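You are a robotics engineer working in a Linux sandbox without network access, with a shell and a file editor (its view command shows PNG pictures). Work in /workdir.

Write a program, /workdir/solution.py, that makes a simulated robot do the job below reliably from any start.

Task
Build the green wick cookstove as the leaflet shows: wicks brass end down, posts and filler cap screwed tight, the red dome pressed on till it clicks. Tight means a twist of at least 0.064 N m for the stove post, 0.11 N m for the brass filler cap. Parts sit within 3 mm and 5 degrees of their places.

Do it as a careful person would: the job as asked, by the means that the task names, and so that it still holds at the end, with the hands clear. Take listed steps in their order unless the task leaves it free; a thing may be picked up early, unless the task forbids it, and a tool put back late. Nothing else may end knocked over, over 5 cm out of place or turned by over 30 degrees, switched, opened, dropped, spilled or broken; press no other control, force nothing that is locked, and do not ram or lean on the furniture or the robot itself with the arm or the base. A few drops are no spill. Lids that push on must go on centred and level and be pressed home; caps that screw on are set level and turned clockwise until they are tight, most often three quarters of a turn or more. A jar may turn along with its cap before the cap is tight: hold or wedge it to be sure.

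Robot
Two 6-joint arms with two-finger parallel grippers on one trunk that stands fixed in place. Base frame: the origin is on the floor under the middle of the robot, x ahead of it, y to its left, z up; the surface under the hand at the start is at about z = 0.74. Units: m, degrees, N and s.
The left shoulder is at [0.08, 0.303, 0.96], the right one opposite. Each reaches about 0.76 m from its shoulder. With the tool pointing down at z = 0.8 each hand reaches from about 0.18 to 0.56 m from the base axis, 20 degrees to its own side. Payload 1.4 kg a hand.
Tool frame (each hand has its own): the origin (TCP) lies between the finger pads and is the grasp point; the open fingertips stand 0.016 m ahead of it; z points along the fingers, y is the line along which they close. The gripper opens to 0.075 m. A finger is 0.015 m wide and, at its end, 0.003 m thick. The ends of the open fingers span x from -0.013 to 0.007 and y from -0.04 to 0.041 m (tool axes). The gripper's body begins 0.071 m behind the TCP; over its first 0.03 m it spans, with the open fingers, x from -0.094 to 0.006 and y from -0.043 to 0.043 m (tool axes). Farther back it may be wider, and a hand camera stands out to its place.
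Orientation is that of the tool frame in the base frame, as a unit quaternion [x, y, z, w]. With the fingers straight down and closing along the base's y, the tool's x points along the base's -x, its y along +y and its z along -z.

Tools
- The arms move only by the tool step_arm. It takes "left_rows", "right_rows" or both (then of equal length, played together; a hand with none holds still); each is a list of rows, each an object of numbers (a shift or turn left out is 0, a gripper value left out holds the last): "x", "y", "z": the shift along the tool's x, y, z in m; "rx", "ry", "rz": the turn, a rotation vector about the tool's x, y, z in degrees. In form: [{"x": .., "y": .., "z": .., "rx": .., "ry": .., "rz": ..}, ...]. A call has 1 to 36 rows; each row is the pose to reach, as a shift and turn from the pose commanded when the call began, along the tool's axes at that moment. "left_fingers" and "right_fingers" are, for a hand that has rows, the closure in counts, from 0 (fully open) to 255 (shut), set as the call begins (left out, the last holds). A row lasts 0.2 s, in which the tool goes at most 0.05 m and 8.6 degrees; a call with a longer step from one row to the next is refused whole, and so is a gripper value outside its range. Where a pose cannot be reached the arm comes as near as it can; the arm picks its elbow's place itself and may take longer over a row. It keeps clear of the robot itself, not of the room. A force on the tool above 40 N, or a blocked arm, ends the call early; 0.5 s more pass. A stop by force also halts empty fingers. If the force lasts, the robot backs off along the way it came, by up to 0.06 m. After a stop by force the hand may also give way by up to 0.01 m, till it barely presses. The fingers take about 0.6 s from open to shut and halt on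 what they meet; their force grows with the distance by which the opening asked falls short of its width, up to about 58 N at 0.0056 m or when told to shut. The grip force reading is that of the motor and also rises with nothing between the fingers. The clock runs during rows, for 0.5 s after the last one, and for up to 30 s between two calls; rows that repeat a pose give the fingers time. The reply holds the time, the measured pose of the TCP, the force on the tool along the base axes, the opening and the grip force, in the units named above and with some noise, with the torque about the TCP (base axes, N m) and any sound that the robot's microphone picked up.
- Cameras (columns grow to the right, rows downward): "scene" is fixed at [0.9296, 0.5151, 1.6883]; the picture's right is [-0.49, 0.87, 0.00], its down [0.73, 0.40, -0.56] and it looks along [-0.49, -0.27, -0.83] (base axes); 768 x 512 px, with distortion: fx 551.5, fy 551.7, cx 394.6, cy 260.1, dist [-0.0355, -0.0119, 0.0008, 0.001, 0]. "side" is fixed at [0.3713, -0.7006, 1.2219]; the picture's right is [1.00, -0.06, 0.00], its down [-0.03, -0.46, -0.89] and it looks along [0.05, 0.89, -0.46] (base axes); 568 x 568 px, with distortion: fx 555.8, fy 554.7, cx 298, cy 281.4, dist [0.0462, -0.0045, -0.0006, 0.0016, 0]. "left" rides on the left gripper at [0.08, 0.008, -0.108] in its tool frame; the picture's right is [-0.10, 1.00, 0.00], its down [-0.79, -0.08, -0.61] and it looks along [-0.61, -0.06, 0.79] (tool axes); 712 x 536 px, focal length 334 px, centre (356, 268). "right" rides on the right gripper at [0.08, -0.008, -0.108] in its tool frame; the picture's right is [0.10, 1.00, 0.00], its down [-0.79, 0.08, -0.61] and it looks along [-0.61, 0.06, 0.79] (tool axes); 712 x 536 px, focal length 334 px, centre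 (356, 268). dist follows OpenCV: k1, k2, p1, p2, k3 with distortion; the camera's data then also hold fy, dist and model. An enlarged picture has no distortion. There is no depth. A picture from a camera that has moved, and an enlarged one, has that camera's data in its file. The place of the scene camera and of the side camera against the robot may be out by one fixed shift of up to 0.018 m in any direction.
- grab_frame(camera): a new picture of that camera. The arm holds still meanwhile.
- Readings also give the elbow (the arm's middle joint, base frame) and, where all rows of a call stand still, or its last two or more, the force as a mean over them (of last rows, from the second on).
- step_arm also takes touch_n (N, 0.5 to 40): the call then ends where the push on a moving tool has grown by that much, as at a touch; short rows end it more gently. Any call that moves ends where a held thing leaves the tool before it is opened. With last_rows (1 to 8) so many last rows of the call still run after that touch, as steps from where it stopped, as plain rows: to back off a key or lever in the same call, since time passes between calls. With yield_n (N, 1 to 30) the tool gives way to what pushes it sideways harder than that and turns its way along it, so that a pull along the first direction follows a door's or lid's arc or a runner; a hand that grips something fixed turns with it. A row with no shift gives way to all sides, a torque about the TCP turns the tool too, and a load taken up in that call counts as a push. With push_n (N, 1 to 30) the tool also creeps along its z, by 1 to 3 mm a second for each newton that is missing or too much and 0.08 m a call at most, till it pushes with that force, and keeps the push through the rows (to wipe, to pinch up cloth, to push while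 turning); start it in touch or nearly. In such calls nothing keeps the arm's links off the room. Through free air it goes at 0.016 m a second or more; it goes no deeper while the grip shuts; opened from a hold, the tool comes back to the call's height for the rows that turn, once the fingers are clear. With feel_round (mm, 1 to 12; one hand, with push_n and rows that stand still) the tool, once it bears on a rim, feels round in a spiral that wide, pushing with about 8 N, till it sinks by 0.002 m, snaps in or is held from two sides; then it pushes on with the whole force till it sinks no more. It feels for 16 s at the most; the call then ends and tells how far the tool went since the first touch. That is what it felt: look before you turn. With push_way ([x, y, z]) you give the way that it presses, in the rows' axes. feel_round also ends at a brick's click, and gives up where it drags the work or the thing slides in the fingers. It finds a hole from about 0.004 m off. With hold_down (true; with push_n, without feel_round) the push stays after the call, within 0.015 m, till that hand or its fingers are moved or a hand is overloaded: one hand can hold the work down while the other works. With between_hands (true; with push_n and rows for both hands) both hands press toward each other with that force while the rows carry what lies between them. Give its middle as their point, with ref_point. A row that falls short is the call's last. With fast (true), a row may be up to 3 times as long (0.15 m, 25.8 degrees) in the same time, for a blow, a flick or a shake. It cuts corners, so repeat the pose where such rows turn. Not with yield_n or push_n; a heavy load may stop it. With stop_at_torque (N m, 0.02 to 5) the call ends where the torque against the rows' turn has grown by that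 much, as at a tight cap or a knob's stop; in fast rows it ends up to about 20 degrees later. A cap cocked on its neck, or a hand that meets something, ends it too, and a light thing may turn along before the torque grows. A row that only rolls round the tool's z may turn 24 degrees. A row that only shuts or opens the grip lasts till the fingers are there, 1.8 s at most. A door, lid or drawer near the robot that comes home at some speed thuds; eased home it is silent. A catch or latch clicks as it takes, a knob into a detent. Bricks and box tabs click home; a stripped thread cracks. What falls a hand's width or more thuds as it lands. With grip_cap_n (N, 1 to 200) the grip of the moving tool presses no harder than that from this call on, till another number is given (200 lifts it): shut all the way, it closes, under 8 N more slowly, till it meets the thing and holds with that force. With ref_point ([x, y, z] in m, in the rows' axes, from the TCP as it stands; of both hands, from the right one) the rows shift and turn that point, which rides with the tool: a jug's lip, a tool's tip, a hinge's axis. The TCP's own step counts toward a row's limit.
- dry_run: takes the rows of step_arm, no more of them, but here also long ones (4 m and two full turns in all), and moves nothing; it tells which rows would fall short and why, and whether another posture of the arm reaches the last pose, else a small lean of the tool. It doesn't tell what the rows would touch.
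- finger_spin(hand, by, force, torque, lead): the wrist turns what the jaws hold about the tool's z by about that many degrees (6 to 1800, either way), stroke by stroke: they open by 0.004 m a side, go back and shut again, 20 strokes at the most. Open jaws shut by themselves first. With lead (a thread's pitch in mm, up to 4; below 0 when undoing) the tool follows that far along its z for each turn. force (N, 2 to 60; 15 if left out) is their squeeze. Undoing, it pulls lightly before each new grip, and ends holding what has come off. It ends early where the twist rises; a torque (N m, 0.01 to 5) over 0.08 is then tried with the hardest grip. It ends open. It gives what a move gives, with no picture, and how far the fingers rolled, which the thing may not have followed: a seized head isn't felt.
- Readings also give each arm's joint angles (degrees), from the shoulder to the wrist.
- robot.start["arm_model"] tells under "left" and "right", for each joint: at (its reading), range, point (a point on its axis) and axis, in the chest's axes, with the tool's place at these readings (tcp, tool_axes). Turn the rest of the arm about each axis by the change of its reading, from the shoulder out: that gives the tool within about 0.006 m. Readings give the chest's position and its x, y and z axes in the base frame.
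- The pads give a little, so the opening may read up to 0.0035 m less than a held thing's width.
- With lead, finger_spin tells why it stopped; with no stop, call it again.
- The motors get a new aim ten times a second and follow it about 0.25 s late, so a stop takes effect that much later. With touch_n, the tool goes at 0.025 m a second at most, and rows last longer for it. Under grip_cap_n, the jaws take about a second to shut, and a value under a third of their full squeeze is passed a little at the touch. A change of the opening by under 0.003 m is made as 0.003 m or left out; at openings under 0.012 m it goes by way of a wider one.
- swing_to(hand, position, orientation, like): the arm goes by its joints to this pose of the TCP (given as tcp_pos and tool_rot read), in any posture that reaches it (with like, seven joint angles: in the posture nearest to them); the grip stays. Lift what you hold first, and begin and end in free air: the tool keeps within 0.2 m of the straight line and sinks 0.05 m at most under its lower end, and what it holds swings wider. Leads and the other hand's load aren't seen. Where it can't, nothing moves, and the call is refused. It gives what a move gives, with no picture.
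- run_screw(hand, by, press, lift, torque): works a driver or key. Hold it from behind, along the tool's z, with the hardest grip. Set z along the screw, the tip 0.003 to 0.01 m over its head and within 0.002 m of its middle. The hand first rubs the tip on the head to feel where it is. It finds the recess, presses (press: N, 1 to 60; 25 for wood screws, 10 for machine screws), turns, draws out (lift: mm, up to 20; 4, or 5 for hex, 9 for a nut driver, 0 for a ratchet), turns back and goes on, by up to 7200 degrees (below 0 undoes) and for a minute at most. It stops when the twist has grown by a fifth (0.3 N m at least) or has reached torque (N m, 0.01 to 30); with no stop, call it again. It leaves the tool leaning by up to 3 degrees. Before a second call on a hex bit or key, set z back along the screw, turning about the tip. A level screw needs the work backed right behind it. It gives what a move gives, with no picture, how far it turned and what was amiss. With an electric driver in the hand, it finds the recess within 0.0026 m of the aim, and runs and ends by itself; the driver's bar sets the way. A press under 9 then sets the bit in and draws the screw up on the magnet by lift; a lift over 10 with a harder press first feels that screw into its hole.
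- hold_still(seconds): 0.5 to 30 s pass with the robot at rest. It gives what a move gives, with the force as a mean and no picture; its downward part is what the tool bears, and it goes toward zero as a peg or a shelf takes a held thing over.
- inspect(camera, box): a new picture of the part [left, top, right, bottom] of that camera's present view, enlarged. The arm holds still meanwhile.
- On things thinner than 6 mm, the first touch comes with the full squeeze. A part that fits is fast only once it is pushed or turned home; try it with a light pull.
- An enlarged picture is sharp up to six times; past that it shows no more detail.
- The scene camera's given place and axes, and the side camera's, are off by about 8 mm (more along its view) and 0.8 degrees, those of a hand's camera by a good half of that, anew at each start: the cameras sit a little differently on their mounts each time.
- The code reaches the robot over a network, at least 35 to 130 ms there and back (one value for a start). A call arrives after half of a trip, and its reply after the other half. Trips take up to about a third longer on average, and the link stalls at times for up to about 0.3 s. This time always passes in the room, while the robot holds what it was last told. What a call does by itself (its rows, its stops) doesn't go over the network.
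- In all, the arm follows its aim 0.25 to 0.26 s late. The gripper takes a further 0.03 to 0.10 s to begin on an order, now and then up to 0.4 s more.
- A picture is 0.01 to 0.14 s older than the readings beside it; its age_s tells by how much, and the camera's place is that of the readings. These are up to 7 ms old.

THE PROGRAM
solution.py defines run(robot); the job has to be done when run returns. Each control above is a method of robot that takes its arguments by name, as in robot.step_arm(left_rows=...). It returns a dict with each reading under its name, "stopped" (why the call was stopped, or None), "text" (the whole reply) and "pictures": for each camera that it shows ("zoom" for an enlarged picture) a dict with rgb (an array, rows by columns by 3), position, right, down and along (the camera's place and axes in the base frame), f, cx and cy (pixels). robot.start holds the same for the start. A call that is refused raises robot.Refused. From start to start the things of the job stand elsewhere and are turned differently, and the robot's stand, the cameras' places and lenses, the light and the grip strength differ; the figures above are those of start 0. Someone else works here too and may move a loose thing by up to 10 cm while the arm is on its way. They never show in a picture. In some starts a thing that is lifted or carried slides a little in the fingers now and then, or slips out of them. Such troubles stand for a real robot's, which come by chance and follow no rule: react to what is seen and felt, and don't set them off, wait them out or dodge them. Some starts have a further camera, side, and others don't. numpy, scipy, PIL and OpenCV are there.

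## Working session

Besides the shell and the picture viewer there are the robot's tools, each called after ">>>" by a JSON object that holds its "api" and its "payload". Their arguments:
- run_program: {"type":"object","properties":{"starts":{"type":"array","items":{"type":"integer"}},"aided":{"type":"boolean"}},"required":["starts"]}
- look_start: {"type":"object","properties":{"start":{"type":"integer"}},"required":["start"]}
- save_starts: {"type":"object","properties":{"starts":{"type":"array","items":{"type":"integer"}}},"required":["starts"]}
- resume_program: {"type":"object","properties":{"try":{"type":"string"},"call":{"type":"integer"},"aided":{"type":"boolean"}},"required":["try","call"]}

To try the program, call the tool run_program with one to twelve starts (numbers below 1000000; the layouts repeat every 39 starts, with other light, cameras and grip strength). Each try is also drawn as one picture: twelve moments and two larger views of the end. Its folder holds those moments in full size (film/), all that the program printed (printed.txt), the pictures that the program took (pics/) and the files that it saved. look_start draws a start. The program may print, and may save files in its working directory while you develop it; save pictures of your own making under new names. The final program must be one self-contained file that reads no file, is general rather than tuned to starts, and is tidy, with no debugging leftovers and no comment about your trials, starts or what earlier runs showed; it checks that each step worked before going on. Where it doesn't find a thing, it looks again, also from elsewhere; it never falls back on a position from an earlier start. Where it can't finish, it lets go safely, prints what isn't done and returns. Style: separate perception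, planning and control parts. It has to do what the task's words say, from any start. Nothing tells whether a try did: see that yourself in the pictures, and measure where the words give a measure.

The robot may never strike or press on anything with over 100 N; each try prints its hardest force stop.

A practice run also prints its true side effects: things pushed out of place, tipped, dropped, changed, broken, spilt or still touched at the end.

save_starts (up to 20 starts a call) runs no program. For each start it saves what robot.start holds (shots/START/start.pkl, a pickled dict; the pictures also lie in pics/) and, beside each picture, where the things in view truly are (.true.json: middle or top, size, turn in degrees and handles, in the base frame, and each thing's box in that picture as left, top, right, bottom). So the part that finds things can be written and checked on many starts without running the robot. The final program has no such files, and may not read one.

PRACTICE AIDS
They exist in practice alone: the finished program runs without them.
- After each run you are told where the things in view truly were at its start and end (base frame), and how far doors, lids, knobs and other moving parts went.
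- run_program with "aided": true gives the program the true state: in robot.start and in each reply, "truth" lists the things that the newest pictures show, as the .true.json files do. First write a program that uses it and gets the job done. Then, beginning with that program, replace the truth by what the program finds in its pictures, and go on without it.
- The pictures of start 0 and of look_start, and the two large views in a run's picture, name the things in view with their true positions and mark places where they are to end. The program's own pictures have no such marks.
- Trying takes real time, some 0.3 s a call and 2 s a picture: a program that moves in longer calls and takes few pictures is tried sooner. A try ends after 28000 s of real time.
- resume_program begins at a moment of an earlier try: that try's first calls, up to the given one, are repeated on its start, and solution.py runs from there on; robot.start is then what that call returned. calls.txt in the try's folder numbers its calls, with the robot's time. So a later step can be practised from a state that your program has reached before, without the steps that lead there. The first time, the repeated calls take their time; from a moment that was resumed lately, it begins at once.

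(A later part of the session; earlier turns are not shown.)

```bash
cd /workdir; for s in 65 109; do echo == $s; grep 'obs tank fix' runs/036_start$s/dev.txt | head -2 | cut -c1-120; grep -c . runs/036_start$s/dev.txt; grep 'HOP\|TROUBLE\|WIDE\|SLID\|EXC\|on thread\|SEATED\|PLAN post\|gripped w1[0-9]\|held\|obs post block' runs/036_start$s/dev.txt | sed -n '/PLAN post/,$p' | cut -c1-130; done; cat /tmp/mk/out.txt | cut -c1-200
```

```text
== 65
[23 15 69] obs tank fix f1769 0.75/0.75 n794 [ -1.1  -18.96  -4.35  -0.23   0.34  -0.54]
[24 16 72] obs tank fix f2017 0.73/0.73 n748 [ 8.8  -6.7   2.3  -0.09 -0.24 -0.4 ]
346
[172 71 442] PLAN post left 1.19 32 -39
[175 71 451] obs post block L f750 0.87/0.87 n152 [-1.02 -0.43 -0.94  0.14  0.3  -0.19]
[185 72 465] gripped w12.8 F [ 0.7 -0.8  2.3] T [ 0.04  0.06 -0.03] [ 0.27  0.22 -0.86 -0.01  0.16 -0.09]  
[188 72 474] held [-0.17 -0.42  0.58 -0.28  0.19  0.09]
[214 79 538] on thread? miss [-0.72  0.38  5.46  0.11 -0.17] F [ 0.6 -0.9  7.4] w12.8  
[214 79 538] HOP post 1.0
[240 84 588] on thread? miss [-0.7   0.01  4.81  0.12  0.06] F [-1.6  1.   2.8] w12.8  
[247 85 601] SEATED post True [0.6  2.43 0.07]
[247 86 602] PLAN post left 0.69 28 -39
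[250 87 612] obs post block L f760 0.87/0.86 n208 [-1.62  0.54 -0.35 -0.01  0.12 -0.06]
[258 87 623] gripped w12.8 F [ 0.  -0.5  1.5] T [-0.01  0.03  0.  ] [-0.43 -0.59 -0.73  0.05  0.08 -0.16]  
[261 87 630] held [-0.43 -1.05  0.6  -0.55  0.27  0.15]
[285 93 690] on thread? miss [ 0.16 -0.14  2.58  0.05 -0.19] F [0.9 1.2 5.8] w12.8  
[291 95 702] SEATED post True [0.26 2.77 0.14]
[291 95 702] PLAN post right 0.09 20 31
[293 96 707] obs post block R f817 0.85/0.87 n153 [ 1.33  0.32 -0.03  0.04 -0.26 -0.14]
[300 96 717] gripped w12.8 F [0.7 0.2 2. ] T [-0.01  0.   -0.01] [ 0.54  0.02 -0.51 -0.17  0.02 -0.05]  
[302 96 722] held [-0.27 -0.    0.08 -0.34 -0.24  0.06]
[328 102 778] on thread? miss [ 0.27  0.22  2.63 -0.1   0.  ] F [1.1 1.4 3. ] w12.8  
[335 104 792] SEATED post True [0.3  2.46 0.04]
== 109
[22 15 63] obs tank fix f2831 0.77/0.79 n988 [10.07  1.84 14.86  0.06 -0.17  0.14]
[23 15 65] obs tank fix f1547 0.73/0.72 n752 [-1.5  -5.05  1.72 -0.19  0.06 -0.36]
378
[193 79 456] PLAN post right 1.07 32 16
[195 80 465] obs post block R f724 0.63/0.66 n260 [-6.97 -1.28 -3.32  0.01  0.05 -0.18]
[204 80 476] gripped w12.9 F [-0.3 -0.1 -0.4] T [ 0.02 -0.03  0.03] [ 1.33 -0.13 -0.49  0.02 -0.13 -0.05]  
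[206 80 481] held [ 0.04  1.88  0.35  0.47 -0.24  0.04]
[230 84 535] on thread? miss [0.42 0.24 2.58 0.04 0.02] F [1.5 1.  4.1] w12.9  
[237 85 548] SEATED post True [0.45 2.47 0.02]
[237 86 548] PLAN post left 0.19 20 -23
[246 87 568] gripped w12.9 F [-0.1  0.2  0.8] T [-0.02 -0.04  0.01] [ 0.47  0.4  -1.21  0.21  0.18  0.3 ]  
[248 88 572] held [-0.97  0.32  1.02  0.04  0.57 -0.29]
[273 93 622] on thread? miss [ 0.14 -0.46  0.03 -0.02  0.03] F [2.  0.1 3.9] w12.9  
[281 95 635] SEATED post True [0.31 1.79 0.37]
[281 99 639] PLAN post right 0.95 32 15
[283 99 648] obs post block R f720 0.79/0.79 n243 [ 0.45  1.22 -2.13  0.05  0.12  0.07]
[290 99 658] gripped w12.9 F [-0.4  0.7  3.1] T [-0.04  0.02 -0.01] [ 0.21 -0.5  -0.   -0.21 -0.03  0.02]  
[292 99 663] held [ 0.19  0.68 -0.24  0.24  0.07 -0.03]
[311 118 737] on thread? miss [ 0.39  0.05  2.71  0.11 -0.09] F [1.7 1.6 5.1] w12.9  
[317 124 758] SEATED post True [0.31 2.49 0.05]
[317 125 759] PLAN post left 0.89 32 -23
[327 126 777] gripped w12.9 F [-1.   0.5 -0.1] T [-0.06  0.    0.  ] [-0.06 -0.33 -0.19 -0.23  0.08 -0.02]  
[329 126 782] held [-2.04 -1.68  0.39 -0.79  0.93  0.01]
[347 130 823] on thread? miss [-0.32  0.24  2.63  0.34  0.16] F [-1.1  0.2  2.9] w12.9  
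[352 131 833] SEATED post True [0.32 2.55 0.02]
[352 132 834] PLAN post right 0.89 32 15
[354 132 838] obs post block R f723 0.80/0.82 n193 [-2.63  0.58  0.31  0.07  0.08 -0.35]
[361 132 848] gripped w12.9 F [-1.8 -0.1  0. ] T [-0.02  0.01  0.02] [ 1.14  0.53 -1.01  0.04 -0.3   0.06]  
[363 132 852] held [ 0.18  1.06  1.    0.01 -0.22 -0.06]
[388 136 904] on thread? miss [0.42 0.15 2.67 0.09 0.01] F [0.3 1.  4.9] w12.9  
[395 138 917] SEATED post True [0.38 2.58 0.02]
Stopped because the pot ring cannot be passed to the other hand. Not done: pot ring
70 (31) done 17 tank 524 159 -1 in 87 tow t31t27p43p27  stage sdspp lean spL16/L20 doR36/L24 caR32 wi24 iL36 oL72/L24 poR32/L20/R32/L32/R32 shL40 riR24 twist 14/60 14/120 34/70 14/120 calls 883 pics 2
      6 x TROUBLE the pot ring cannot be passed to the other hand
100 (22) done 18 tank 475 108 -145 in 95 tow t35p27  stage ssp lean spL16/L16 doR20 caL20 wi20 iL20 oL72/L20 poR24/L16/R32/R24 shL24 riR32 twist 39/115 14/120 24/95 14/120 calls 731 pics 261 1064s cpu
74 (35) done 18 tank 480 31 -147 in 93 tow t27  stage s lean spL20/L20 doR20 caL28 wi28 iL20 oL36 poR44/R28/R20 shL36 riR24 twist 39/120 14/120 34/120 14/120 calls 691 pics 237 1000s cpu 52
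47 (8) done 18 tank 498 82 -124 in 71 tow t31p27  stage sdcsps lean spL16/L20 doL16/L20 caL20/L20 wi24 iL24 oL48/L28 poR20/L20/R40/R20 shL52/L32 riR44 twist 39/120 14/120 49/90 14/120 calls 812 pics 2
55 (16) done 18 tank 521 55 -77 in 82 tow t27p27p19  stage sdcsp lean spL24/L24 doR20/R32 caL16/L24 wi28 iL24 oL44/L32 poR20/L36/R36/R20 shL40 riR32 twist 39/120 44/90 14/120 19/120 calls 834 pics 285
53 (14) done 18 tank 503 106 -166 in 78 tow t23t23t23p27  stage dcs lean doL20/L24 caL16/L24 wi24 iL20 spL20 oL52/L24 poL36/R32/L24 shL44 riR32 twist 44/110 24/120 34/115 14/120 calls 758 pics 263 110
73 (34) done 18 tank 482 229 -101 in 105 tow t19p51p19  stage ssr lean spL20/L20 doR40 caL28 wi20 iL20 oL64/L20 poL28/L24/L16 shL28 riR40/L20 twist 39/120 14/120 19/120 14/120 calls 736 pics 260 1090s
76 (37) done 18 tank 442 61 -60 in 163 tow t27  stage c lean caL16/L24 doL20 wi20 iL16 spL16 oL24 poL20/L16/R16 shL28 riR20 twist 24/35 14/120 14/120 14/120 calls 735 pics 255 1038s cpu 54
46 (7) done 18 tank 473 111 -91 in 102 tow t23p51p19  stage sdcp lean spL20/L20 doL16/L16 caR24/R24 wi20 iL16 oL20 poR24/L24/L40/R20 shL28 riR48 twist 39/120 29/120 14/120 14/120 calls 750 pics 272 11
104 (26) done 18 tank 431 124 -114 in 110 tow t19p27  stage sdc lean spL16/L16 doR16/R24 caL24/L24 wi20 iL16 oL36 poL32/L28/R20 shL36 riL32 twist 34/90 14/120 19/120 14/120 calls 723 pics 261 1045s cp
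139 (22) done 18 tank 475 108 -145 in 95 tow t35p27  stage ssp lean spL16/L16 doR20 caL20 wi20 iL20 oL72/L20 poR24/L16/R32/R24 shL24 riR32 twist 39/115 14/120 24/95 14/120 calls 731 pics 261 1054s cpu
Stopped because the pot ring cannot be passed to the other hand. Not done: pot ring
148 (31) done 17 tank 524 159 -1 in 87 tow t31t27p43p31  stage sdspp lean spL16/L20 doR36/L24 caR32 wi24 iL36 oL68/L24 poR32/L16/R32/L32/R32 shL36 riR24 twist 14/60 14/120 34/70 14/120 calls 885 pics 
      6 x TROUBLE the pot ring cannot be passed to the other hand
```

```bash
cd /workdir && ls && wc -l src/*.py
```

```text
__pycache__
bak
build.py
dbg.py
dev.txt
dv.py
ed.py
fit1.py
lg.py
mock.py
mockall.sh
mont.py
mouth.py
pics
prof.py
rep.py
replay.py
runs
shapefit.py
shots
show.py
solution.py
src
start0
t1.py
t10.py
t11.py
t12.py
t13.py
t14.py
t15.py
t16.py
t17.py
t18.py
t19.py
t2.py
t20.py
t21.py
t22.py
t23.py
t24.py
t25.py
t26.py
t27.py
t28.py
t29.py
t3.py
t30.py
t31.py
t32.py
t33.py
t34.py
t35.py
t36.py
t37.py
t38.py
t39.py
t4.py
t40.py
t41.py
t42.py
t43.py
t44.py
t45.py
t46.py
t47.py
t48.py
t49.py
t5.py
t50.py
t51.py
t52.py
t53.py
t54.py
t55.py
t56.py
t57.py
t58.py
t6.py
t60.py
t61.py
t62.py
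t63.py
t64.py
t65.py
t66.py
t67.py
t68.py
t69.py
t7.py
t8.py
t80.py
t81.py
t82.py
t83.py
t84.py
t85.py
t86.py
t87.py
t88.py
t89.py
t9.py
v
   139 src/arm.py
   152 src/belief.py
   100 src/devrec.py
    12 src/exp0.py
    32 src/exp1.py
    10 src/exp10.py
    11 src/exp11.py
    12 src/exp12.py
    23 src/exp13.py
    48 src/exp14.py
    22 src/exp15.py
    35 src/exp16.py
    12 src/exp17.py
    21 src/exp18.py
    17 src/exp19.py
    59 src/exp2.py
     9 src/exp20.py
    42 src/exp21.py
    24 src/exp22.py
     6 src/exp23.py
    22 src/exp24.py
     6 src/exp25.py
    39 src/exp3.py
    31 src/exp3a.py
    20 src/exp4.py
    23 src/exp5.py
    31 src/exp6.py
    32 src/exp7.py
    32 src/exp8.py
    17 src/exp9.py
    25 src/exp_base.py
   182 src/eyes.py
   112 src/finding.py
   404 src/fitter.py
    10 src/head.py
   132 src/job.py
   135 src/kin.py
    92 src/old_survey.py
   109 src/parts.py
   190 src/planning.py
   212 src/room.py
   194 src/shapes.py
   152 src/staging.py
   195 src/vision.py
   173 src/work.py
  3356 total
```

```bash
cd /workdir && cp -r src bak/src_1115 && cat src/planning.py
```

```text
from room import *
from copy import copy


def turned(t, degrees):
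    """The pose turned about its own upright axis."""
    return t @ pose(axes=rot_z(degrees))


def standing(t):
    """The pose set upright on the table."""
    return pose([t[0, 3], t[1, 3], TABLE], rot_z(bearing(t[:3, 0])))


class Grip:
    """How a part is taken (mm, N). Each spot is a point of the part that comes to lie at the pad's point, and the fingers'
    heading there. The part looks the same after any of the turns."""

    def __init__(self, spots, thickness, opening, force, pad=(0, 0, 0), turns=range(0, 360, 10)):
        self.spots, self.force, self.turns = spots, force, turns
        self.thickness, self.opening, self.pad = thickness * MM, opening * MM, np.array(pad) * MM

    def holds(self, lean):
        """The tool's poses in the part's axes."""
        return [pose(np.array(point) * MM - axes @ self.pad, axes) for *point, heading in self.spots for axes in [tool_axes(heading, lean)]]


TIP, PAD, EDGE, CORNER = (1.5, 0, 10), (0, 0, 6), (5, 0, 6), (5, 0, 14)
GRIPS = {DOME: Grip([(0, 0, 11.5, 0)], 21, 34, 58, TIP),
         CAP: Grip([(0, 0, 11.5, 0)], 28.2, 36, 30, TIP),
         WICK: Grip([(0, 0, 62, 0)], 7.8, 20, 15, PAD),
         INNER: Grip([(0, 0, 57, 0)], 57.4, 70, 20, PAD),
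         SPREADER: Grip([(0, 0, 21.5, 0)], 13.8, 28, 25, TIP),
         OUTER: Grip([(0, side * 46, 75, 0) for side in (1, -1)], 2.5, 14, 58, EDGE),
         POST: Grip([(0, 0, height, 0) for height in (100, 125)], 14, 26, 50),
         SHIELD: Grip([(0, side * 59.2, 90, 0) for side in (1, -1)], 2.5, 14, 58, EDGE),
         RING: Grip([(*polar(54, FINS[0]), 15, FINS[0] + way) for way in (0, 180)], 4.6, 22, 58, TIP, (0, 120, 240))}
# The ring's grip from outside, which leaves its other fins free for the other hand.
PASSING_GRIP = Grip(GRIPS[RING].spots[1:], 4.6, 22, 58, TIP, GRIPS[RING].turns)
# The spots by which heavy or far things are towed over the table.
HITCHES = {TANK: [Grip([(*at, 60.8, heading) for heading in range(0, 360, 15)], thickness, thickness + 14, 58, CORNER)
                  for at, thickness in [(NECK, 20.4), (PEG, 11.7)] + [(stud, 4.9) for stud in STUDS]],
           RING: [Grip([(*polar(94, fin), 15, fin + way)], 4.6, 26, 58, CORNER) for fin in FINS for way in (0, 156, 168, 180, 192, 204)]}


class Seat:
    """A place for a part's foot, on a thing or on the table. Counted from there (mm), the part comes to rest at the height rest,
    meets the seat's mouth at the height depth and is free to go sideways at the height rise. It has that much play."""

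    def __init__(self, parent, local, rest=0.0, depth=0.0, rise=30.0, play=2.0):
        self.parent, self.local = parent, local
        self.rest, self.depth, self.rise, self.play = np.array([rest, depth, rise, play]) * MM

    @property
    def pose(self):
        return self.local if self.parent is None else self.parent.pose @ self.local

    def shifted(self, by):
        """The same seat that far aside (mm)."""
        other = copy(self)
        other.local = self.local @ pose(np.r_[by, 0] * MM)
        return other

    def turn(self, t):
        """How far a part at pose t is turned against the seat."""
        return bearing((inv(self.pose) @ t)[:3, 0])

    def miss(self, t):
        """How far a part at pose t is off the axis and above the seat (m), and how much it tilts (degrees)."""
        d = inv(self.pose) @ t
        return np.hypot(*d[:2, 3]), d[2, 3], np.degrees(np.arccos(min(1.0, d[2, 2])))

    def takes(self, part, within=2.7 * MM):
        """Whether the part stands in the seat, or on its thread. Any place on the table will do."""
        aside, height, tilt = self.miss(part.pose)
        highest = self.rest + 2.5 * MM if part.model in THREADS else 2.2 * MM
        return self.parent is None or aside < within and -2.2 * MM < height < highest and tilt < 4


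# For each part in the leaflet's order: its places on the tank, their height, and rest, depth, rise and play of its seats.
ASSEMBLY = {DOME: ([PEG], 55.3, (3.0, 9, 26, 0.3)),
            CAP: ([NECK], 55.5, (4.0, 11.7, 30, 0.3)),
            WICK: (TUBES, 55, (0, 46, 66, 0.3)),
            INNER: ([(0, 0)], 95, (0, 30, 48, 1.5)),
            SPREADER: ([(0, 0)], 152, (0, 8, 26, 1.5)),
            OUTER: ([(0, 0)], 95, (0, 30, 98, 1.5)),
            POST: (STUDS, 55.3, (2.6, 11.7, 31, 0.3)),
            SHIELD: ([(0, 0)], 95, (0, 6, 128, 1.0)),
            RING: ([(0, 0)], 197.3, (0, 14, 32, 1.0))}
# For the parts that are screwed on: the twist that counts as tight (N m) and about how far they turn till then (degrees).
THREADS = {CAP: (0.11, 750), POST: (0.064, 1100)}


def seats_on(tank, model):
    places, height, measures = ASSEMBLY[model]
    return [Seat(tank, pose(np.r_[at, height] * MM), *measures) for at in places]


class Reach:
    """Judges where one arm can hold things, among what stands in the room. Costs are infinite for what cannot be done."""
    BEST_LEAN = 17

    def __init__(self, tool, room):
        self.tool, self.kin, self.room = tool, tool.kin, room

    def strain(self, t, rise):
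        """The cost of the arm's posture at t and that much above it."""
        mover = Mover(self.tool, 0)
        slack = min(mover.stretch(t), mover.stretch(raised(t, rise)))
        if slack < 0.003:
            return np.inf
        q = self.kin.inverse(t)[0]
        return (0.012 / slack) ** 2 / 4 + (q[5] / 55) ** 2 + (q[4] / 40) ** 2

    def crowding(self, t, rise, opening):
        """The cost of what stands near the hand at t and on its way up from there, and of what blocks its camera's view."""
        mover = Mover(self.tool, opening)
        if mover.clearance(self.room, t) < 0.5 * MM:
            return np.inf
        least = min(mover.clearance(self.room, raised(t, h)) for h in np.arange(0.005, rise + 0.02, 0.02))
        sightline = np.c_[np.linspace(apply(t, CAMERA) + 0.015 * UP, t[:3, 3], 12)[:-3], np.zeros(9)]
        return np.inf if least < 1.5 * MM else (4 * MM / least) ** 2 + 1.5 * (self.room.clearance(sightline) < 0.004)

    def best(self, poses, rise, opening):
        """The least cost among the poses, and that pose."""
        best = np.inf, None
        for strain, t in sorted(((self.strain(t, rise), t) for t in poses), key=lambda option: option[0]):
            if strain >= best[0]:
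                break
            best = min(best, (strain + self.crowding(t, rise, opening), t), key=lambda option: option[0])
        return best

    def at(self, part, hold, grip, rise):
        """The least cost of having that hold on a part at that pose, and the tool's pose."""
        return self.best([turned(part, turn) @ hold for turn in grip.turns], rise, grip.opening)

    def carry(self, grip, stations):
        """The cheapest hold that serves at all stations (a part's pose and the rise from it): the cost and the tool's poses."""
        best = np.inf, None
        for lean in sorted(range(0, 80, 4), key=lambda lean: abs(lean - self.BEST_LEAN)):
            for hold in grip.holds(lean):
                cost, poses = ((lean - self.BEST_LEAN) / 18) ** 2, []
                for part, rise in stations:
                    more, t = self.at(part, hold, grip, rise) if cost < best[0] else (np.inf, None)
                    cost, poses = cost + more, poses + [t]
                best = min(best, (cost, poses), key=lambda option: option[0])
        return best

    def meeting(self, other, part, seat):
        """Where this arm best passes the part that it holds to the other arm, which is to bring it to the seat: the part's pose
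        there and the other arm's hold, or None."""
        grip, options = GRIPS[part.model], []
        holds = [(cost + lean / 40, turned(np.eye(4), turn) @ hold) for lean in (20, 28, 36, 48) for hold in grip.holds(lean)
                 for cost in [other.at(seat.pose, hold, grip, seat.rise)[0]] if cost < np.inf for turn in grip.turns]
        for x, y, z, turn in itertools.product((0.36, 0.42, 0.48), (-0.12, -0.04, 0.04), (0.12, 0.19, 0.26), range(0, 360, 20)):
            place = pose([x, y, TABLE + z], rot_z(turn))
            cost = self.strain(place @ inv(part.local), 0.05) + 3 * z - 3 * x
            if cost < 1 and self.room.clearance(carry_balls(place, skin(part.model))) > 0.025:
                options += [(cost + more + other.strain(place @ hold, 0.07), place, hold) for more, hold in holds]
        for cost, place, hold in sorted(options, key=lambda option: option[0]):
            mine, its = place @ inv(part.local), place @ hold
            if cost < np.inf and self.crowding(mine, 0.05, grip.opening) + other.crowding(its, 0.07, 0.05) < 0.3:
                beside = Room([arm_bulks(self.kin, mine, grip.opening)])
                if min(Mover(other.tool, 0.05).clearance(beside, raised(its, height)) for height in (0, 0.07)) > 0.005:
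                    return place, hold
        return None

    def grasps(self, part, grip):
        """The holds that can be had on a thing as it stands, each with its cost."""
        options = [(((lean - self.BEST_LEAN) / 18) ** 2 + self.strain(part @ hold, 0.03), hold) for lean in range(11, 72, 4) for hold in grip.holds(lean)]
        return [(cost, hold) for strain, hold in options if strain < np.inf
                for cost in [strain + self.crowding(part @ hold, 0.03, grip.opening) / 4] if cost < np.inf]

    def stroke(self, part, hold, opening, gap, most=120):
        """The widest turn about a standing part's axis that keeps that gap to all else: the turns at its start and its clockwise end."""
        mover = Mover(self.tool, opening)
        turns = np.arange(-120, 121, 5) + wrap(bearing(part[:3, 3] - self.kin.base) + 90 - bearing((part @ hold)[:3, 1]))
        free = [self.strain(t, 0.005) < 5 and mover.clearance(self.room, raised(t, 0.004)) > gap and mover.clearance(self.room, t) > 0
                for turn in turns for t in [turned(part, turn) @ hold]]
        runs = [list(run) for ok, run in itertools.groupby(range(len(turns)), free.__getitem__) if ok]
        run = turns[max(runs, key=len)] if runs else turns[:1]
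        spare = max(0, run[-1] - run[0] - most) / 2
        return run[-1] - spare, run[0] + spare

    def twist(self, part, grip):
        """The best hold for screwing a standing part: its cost, the hold, and the turns at the start and the end of a stroke."""
        options = [(1.5 * lean + end - start + risk + 1e3 * (start - end < 25), hold, start, end) for lean in range(14, 56, 5)
                   for hold in grip.holds(lean) for gap, risk in ((5.5 * MM, 0), (3.5 * MM, 70))
                   for start, end in [self.stroke(part, hold, grip.opening, gap)]]
        return min(options, key=lambda option: option[0])
```

```bash
cd /workdir && cat src/staging.py src/job.py
```

```text
from planning import *

SHOULDERS = np.array([Kinematics(side).base[:2] for side in ('left', 'right')])


def lean_for(points, height, spare=0.015):
    """How far each of the two hands must lean to get over these points (x, y) at that height above the table, with stretch to spare."""
    kin, leans = Kinematics('left'), np.arange(0, 73, 4)
    out, _, down = np.array([tool_axes(0, lean) @ [kin.CRANK, 0, kin.WRIST + kin.HAND] for lean in leans]).T
    span = kin.UPPER + np.hypot(kin.FORE, kin.FORE_SIDE) - spare
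    reach = kin.SHOULDER + out + np.sqrt(span ** 2 - (TABLE + height - down - kin.base[2]) ** 2)
    distance = np.linalg.norm(np.reshape(points, (-1, 2)) - SHOULDERS[:, None], axis=2)
    return np.interp(distance, reach, leans) + 300 * np.maximum(distance - reach[-1], 0)


def awkwardness(lean):
    return (np.maximum(lean - Reach.BEST_LEAN, 0) / 18) ** 2


def grip_height(model):
    return GRIPS[model].spots[0][2] * MM


def floor_balls(points, radius):
    return np.c_[points, np.full(len(points), TABLE + MM), np.full(len(points), radius)]


def spoke(at, turns):
    """The point at (mm) of a thing, counted from its middle, when the thing has these turns."""
    return polar(np.hypot(*at) * MM, bearing(at) + turns).T


def swing_in(model, grip):
    """How a thing moves, in its own axes, when the fingers shut on it. Askew on a fin of the ring, they turn it their way."""
    x, y, _, heading = grip.spots[0]
    about = pose([x * MM, y * MM, 0])
    return turned(about, wrap(2 * (heading - bearing((x, y)))) / 2 * (model is RING)) @ inv(about)


class Tow:
    """A pull on a standing thing: the grip, the poses of the thing as first held and the small parts that it would run over."""

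    def __init__(self, grip, poses, swept):
        self.grip, self.poses, self.swept = grip, poses, swept
        self.side = self.hold = None


class Layout:
    """Plans how to bring things to where the arms reach them well, on the stretch of table on which they were found."""
    SMALL = (DOME, CAP, SPREADER)
    DRAG_RADIUS = 0.075
    WAYS, LENGTHS = np.arange(0, 360, 10), np.arange(0, 0.301, 0.01)

    def __init__(self, things):
        self.things = things
        points = np.concatenate([outline(thing)[:, :2] for thing in things])
        self.edges = ConvexHull(np.r_[points, np.c_[np.full(len(points), points[:, 0].min()), points[:, 1]]]).equations
        self.grid = np.array(list(itertools.product(*(np.arange(low, high, 0.02) for low, high in zip(points.min(axis=0), points.max(axis=0))))))

    def inset(self, points):
        """How far the points lie inside the known table."""
        return -(points @ self.edges[:, :2].T + self.edges[:, 2]).max(axis=1)

    def bulks(self, apart):
        return np.concatenate([TRUNK] + [bulks_at(o.model, o.pose) for o in self.things if not any(map(o.rides_on, apart))])

    def tank_effort(self, middles, turns):
        """How awkward the whole job is with the tank at these places."""
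        total = 3 * (np.maximum(0.11 - self.inset(middles), 0) / 0.05) ** 2 + (np.maximum(0.42 - middles[:, 0], 0) / 0.02) ** 2
        total += (np.maximum(0.02 - self.inset(middles + spoke(PEG, turns)), 0) / 0.01) ** 2
        for model, (places, height, (_, _, rise, _)) in ASSEMBLY.items():
            part = next(o for o in self.things if o.model is model)
            taking = awkwardness(lean_for(part.pose[:2, 3], grip_height(model) + 0.05)) * (model not in self.SMALL)
            for at in places:
                points, level = middles + spoke(at, turns), height * MM + grip_height(model)
                behind = 0
                if model in (DOME, CAP):
                    rays = points - SHOULDERS[:, None]
                    behind = 40 * ramp(np.sum(rays * (points - middles), axis=2) / np.linalg.norm(rays, axis=2), 0.035, 0.09)
                putting = awkwardness(lean_for(points, level + rise * MM) + behind * (model is DOME) / 4)
                cost = np.minimum(np.maximum(taking, putting), putting + (5 if model is RING else 2)).min(axis=0)
                if model is RING:
                    cost += cost ** 2 / 3
                if model in THREADS:
                    cost += awkwardness(lean_for(points, level, 0.04) + behind).min(axis=0)
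                total += cost / np.sqrt(len(places))
        return total

    def ring_effort(self, middles, turns):
        return 3 * awkwardness(lean_for(middles, grip_height(RING), 0.05)).min(axis=0) + (np.maximum(0.1 - self.inset(middles), 0) / 0.02) ** 2

    def trails(self, start, at):
        """The middles and turns that a thing takes as its point at is pulled each way over each length. It follows like a trailer."""
        radius, turn = np.hypot(*at) * MM, bearing(start[:3, 0])
        skew = wrap(bearing(at) + turn - self.WAYS)[:, None]
        fading = np.exp(-self.LENGTHS * radius / (radius ** 2 + self.DRAG_RADIUS ** 2))
        turns = (turn - skew + 2 * np.degrees(np.arctan(np.tan(np.radians(skew) / 2) * fading))).ravel()
        pulled = (polar(1, self.WAYS).T[:, None] * self.LENGTHS[:, None]).reshape(-1, 2)
        return start[:2, 3] + spoke(at, turn) + pulled - spoke(at, turns), turns, np.repeat(np.abs(skew) < 125, len(self.LENGTHS))

    def offers(self, thing, grip, effort):
        """The tows by one grip that leave the thing better placed, each with its cost."""
        swing = swing_in(thing.model, grip)
        middles, turns, steady = self.trails(thing.pose @ swing, grip.spots[0][:2])
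        now = thing.pose[None, :2, 3], np.array([bearing(thing.pose[:3, 0])])
        shape = len(self.WAYS), len(self.LENGTHS)
        ever = lambda flags: np.logical_or.accumulate(flags.reshape(shape), axis=1).ravel()
        small = [o for o in self.things if o.model in self.SMALL and o.parent is None]
        bulks, radius = self.bulks([thing] + small), thing.model.bulks[0, 5] + 0.015 * (thing.model is RING)

        def gap(middles, turns):
            knob = gaps(bulks, floor_balls(middles + spoke(KNOB, turns), 0.014) + [0, 0, 0.07, 0]) if thing.model is TANK else 1.0
            return np.minimum(gaps(bulks, floor_balls(middles, radius)), knob)

        least = np.minimum(0.012, gap(*now) - 0.002 + 0.15 * np.tile(self.LENGTHS, shape[0]))
        allowed = steady & ~ever(gap(middles, turns) < least) & (self.inset(middles) > 0.06)
        swept = {o: ever(gaps(bulks_at(o.model, o.pose), floor_balls(middles, radius)) < 0.02) for o in small}
        cost = effort(middles, turns) - effort(*now) + 0.3 * sum(swept.values()) + 0.002 * np.abs(wrap(turns - now[1]))
        poses = lambda k: [pose([*middles[i], TABLE], rot_z(turns[i])) @ inv(swing) for i in range(k - k % shape[1], k + 1)]
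        for k in np.flatnonzero(allowed & (cost < -0.6)):
            yield cost[k], lambda k=k: Tow(grip, poses(k), [o for o in small if swept[o][k]])

    def tow(self, thing, reaches):
        """The tow that helps most, with the arm's side and its hold, or None. Reaches tells each side's reach without some things."""
        effort = self.tank_effort if thing.model is TANK else self.ring_effort
        small = [o for o in self.things if o.model in self.SMALL]
        options = []
        for grip in HITCHES[thing.model]:
            holds = sorted(((cost, side, hold) for side, reach in reaches(small).items() for cost, hold in reach.grasps(thing.pose, grip)), key=lambda option: option[0])
            options += [(cost + 0.2 * holds[0][0], make, holds) for cost, make in self.offers(thing, grip, effort) if holds]
        for _, make, holds in sorted(options, key=lambda option: option[0])[:400]:
            tow = make()
            around = reaches([thing] + tow.swept)
            rated = ((cost + around[side].strain(tow.poses[-1] @ hold, 0.03), side, hold) for cost, side, hold in holds)
            for cost, side, hold in sorted(rated, key=lambda option: option[0])[:6]:
                costs = (around[side].strain(t @ hold, 0) + around[side].crowding(t @ hold, 0.03, tow.grip.opening) for t in tow.poses[::-4] + tow.poses)
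                if cost < holds[0][0] + 3 and np.inf not in costs:
                    tow.side, tow.hold = side, hold
                    return tow
        return None

    def spots(self, part, goal, rise, trail=()):
        """Free places on the table for a part, off the tank's trail, best first for bringing it there and later on to the goal."""
        model, grid = part.model, self.grid
        level = grip_height(model)
        gap = gaps(np.concatenate([self.bulks([part])] + [bulks_at(TANK, t) for t in trail]), floor_balls(grid, model.radius))
        here, there = (awkwardness(lean_for(points, level + 0.04)) for points in (part.pose[:2, 3], grid))
        last = awkwardness(lean_for(goal[:2, 3], goal[2, 3] - TABLE + level + rise))
        cost = np.maximum(here, there).min(axis=0) + np.maximum(there, last).min(axis=0) + (0.025 / np.maximum(gap, MM)) ** 2
        cost += np.linalg.norm(grid - part.pose[:2, 3], axis=1) + 30 * np.maximum(0.36 - grid[:, 0], 0)
        free = np.flatnonzero((gap > 0.02) & (self.inset(grid) > model.radius + 0.005))
        return [Seat(None, pose([*grid[k], TABLE])) for k in free[np.argsort(cost[free])][:24:3]]
from fitter import *
from contextlib import suppress


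class Job:
    """Builds the stove in the leaflet's order."""
    AWKWARD = 3.0

    def __init__(self, robot):
        self.cell = Cell(robot)
        self.fitter = Fitter(self.cell)
        self.layout, self.seats, self.done = None, {}, []

    def free_seats(self, model):
        return [seat for seat in self.seats[model] if not any(part.seat is seat for part in self.cell.things(model))]

    def next_pair(self, model):
        """The next part of that kind and its seat: the part nearest to the arm on its side, and the seat farthest from it."""
        parts = [part for part in self.cell.things(model) if part not in self.done]
        shoulder = min((arm.kin.base for arm in self.cell.arms), key=lambda base: np.linalg.norm(base - parts[0].pose[:3, 3]))
        away = lambda frame: np.linalg.norm((frame.pose[:3, 3] - shoulder)[:2])
        return min(parts, key=away), max(self.free_seats(model), key=away)

    def to_do(self):
        every = [model for model, (places, _, _) in ASSEMBLY.items() for _ in places]
        return every[len(self.done):]

    def stopover(self, part, spots, onward=lambda spot: 0.0):
        """The best of the spots to set a part down at, counting the onward cost from there, or None."""
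        best = np.inf, None
        for spot in spots:
            if best[0] > 1.5:
                best = min(best, (self.fitter.plan(part, spot)[0] + onward(spot), spot), key=lambda option: option[0])
        return best[1]

    def clear_away(self, part, trail):
        """Moves a small part off the tank's trail."""
        seat = self.seats[part.model][0]
        spot = self.stopover(part, self.layout.spots(part, trail[-1] @ seat.local, seat.rise, trail))
        if spot is None:
            raise Trouble(f'there is no room for the {part.model.name}')
        debug('STAGE', part.model.name, spot.pose[:2, 3])
        self.fitter.move(part, spot)

    def draw_near(self, thing):
        """Tows the thing once, if that helps, or first clears a small part out of its way. Tells whether there was anything to do."""
        tow = self.layout.tow(thing, lambda apart: {arm.side: self.cell.reach(arm, apart) for arm in self.cell.arms})
        if tow is not None and tow.swept:
            self.clear_away(tow.swept[0], tow.poses)
        elif tow is not None:
            debug('TOW', thing.model.name, tow.side, np.round(tow.grip.spots[0][:2]), round(np.degrees(np.arccos(-tow.hold[2, 2]))), [(t[:2, 3], round(bearing(t[:3, 0]))) for t in (tow.poses[0], tow.poses[-1])])
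            self.fitter.tow(thing, tow)
        return tow is not None

    def arrange(self):
        """Brings the tank to where the arms work well on it."""
        tank = self.cell.tank
        for _ in range(10):
            if not self.fitter.persist(tank, lambda: self.draw_near(tank)):
                break

    def tow_ring(self):
        """Tows the pot ring nearer while it is awkward to take and there is a way to do so."""
        ring = self.cell.things(RING)[0]
        for _ in range(3):
            if self.fitter.plan(ring, self.seats[RING][0])[0] < self.AWKWARD or not self.fitter.persist(ring, lambda: self.draw_near(ring)):
                break

    def fetch(self, part, seat):
        """Brings a part nearer if it is awkward to take to its seat in one go. A post stops over on another stud."""
        direct = self.fitter.plan(part, seat)[0]
        if direct > self.AWKWARD and part.model is not WICK:
            onward = lambda spot: self.fitter.plan(part, seat, spot)[0]
            spots = self.free_seats(POST) if part.model is POST else self.layout.spots(part, seat.pose, seat.rise)
            spot = self.stopover(part, spots, onward)
            if spot is not None and onward(spot) < direct - 1.5:
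                debug('STAGE', part.model.name, spot.pose[:2, 3])
                self.fitter.move(part, spot)

    def if_possible(self, step, *arguments):
        """Does a step that only makes the job easier. If it fails, the job goes on without it."""
        try:
            step(*arguments)
        except Trouble:
            self.clear_hands()

    def assemble(self):
        for model in self.to_do():
            debug('checkpoint', model.name, self)
            if model in (POST, RING):
                self.if_possible(self.tow_ring)
            part, seat = self.next_pair(model)
            self.if_possible(self.fetch, part, seat)
            self.fitter.fit(part, seat)
            self.done.append(part)
            debug('truth', model.name)

    def set_aside(self, arm):
        """Puts down what the hand still holds: where it was taken from, or on a free spot of the table."""
        part = arm.load
        for seat in [part.seat] + self.layout.spots(part, part.pose, 0.03):
            with suppress(Trouble):
                if arm.load is part:
                    self.fitter.place(arm, seat)

    def clear_hands(self):
        """Leaves both hands empty, open and clear of the work."""
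        for arm in self.cell.arms:
            if arm.load is not None and arm.load.model is not TANK and arm.holds():
                self.set_aside(arm)
            with suppress(Trouble):
                if arm.grip is not None:
                    arm.open(arm.grip.opening)
                    arm.lift(0.05)
                self.cell.park(arm)

    def run(self):
        try:
            self.cell.survey()
            self.layout = Layout(self.cell.eyes.things)
            self.seats = {model: seats_on(self.cell.tank, model) for model in ASSEMBLY}
            debug('checkpoint', 'arrange', self)
            self.if_possible(self.arrange)
            self.assemble()
        except Exception as trouble:
            debug('exception', trouble)
            print(f'Stopped because {trouble}. Not done:', ', '.join(model.name for model in self.to_do()))
        self.clear_hands()


def run(robot):
    Job(robot).run()
```

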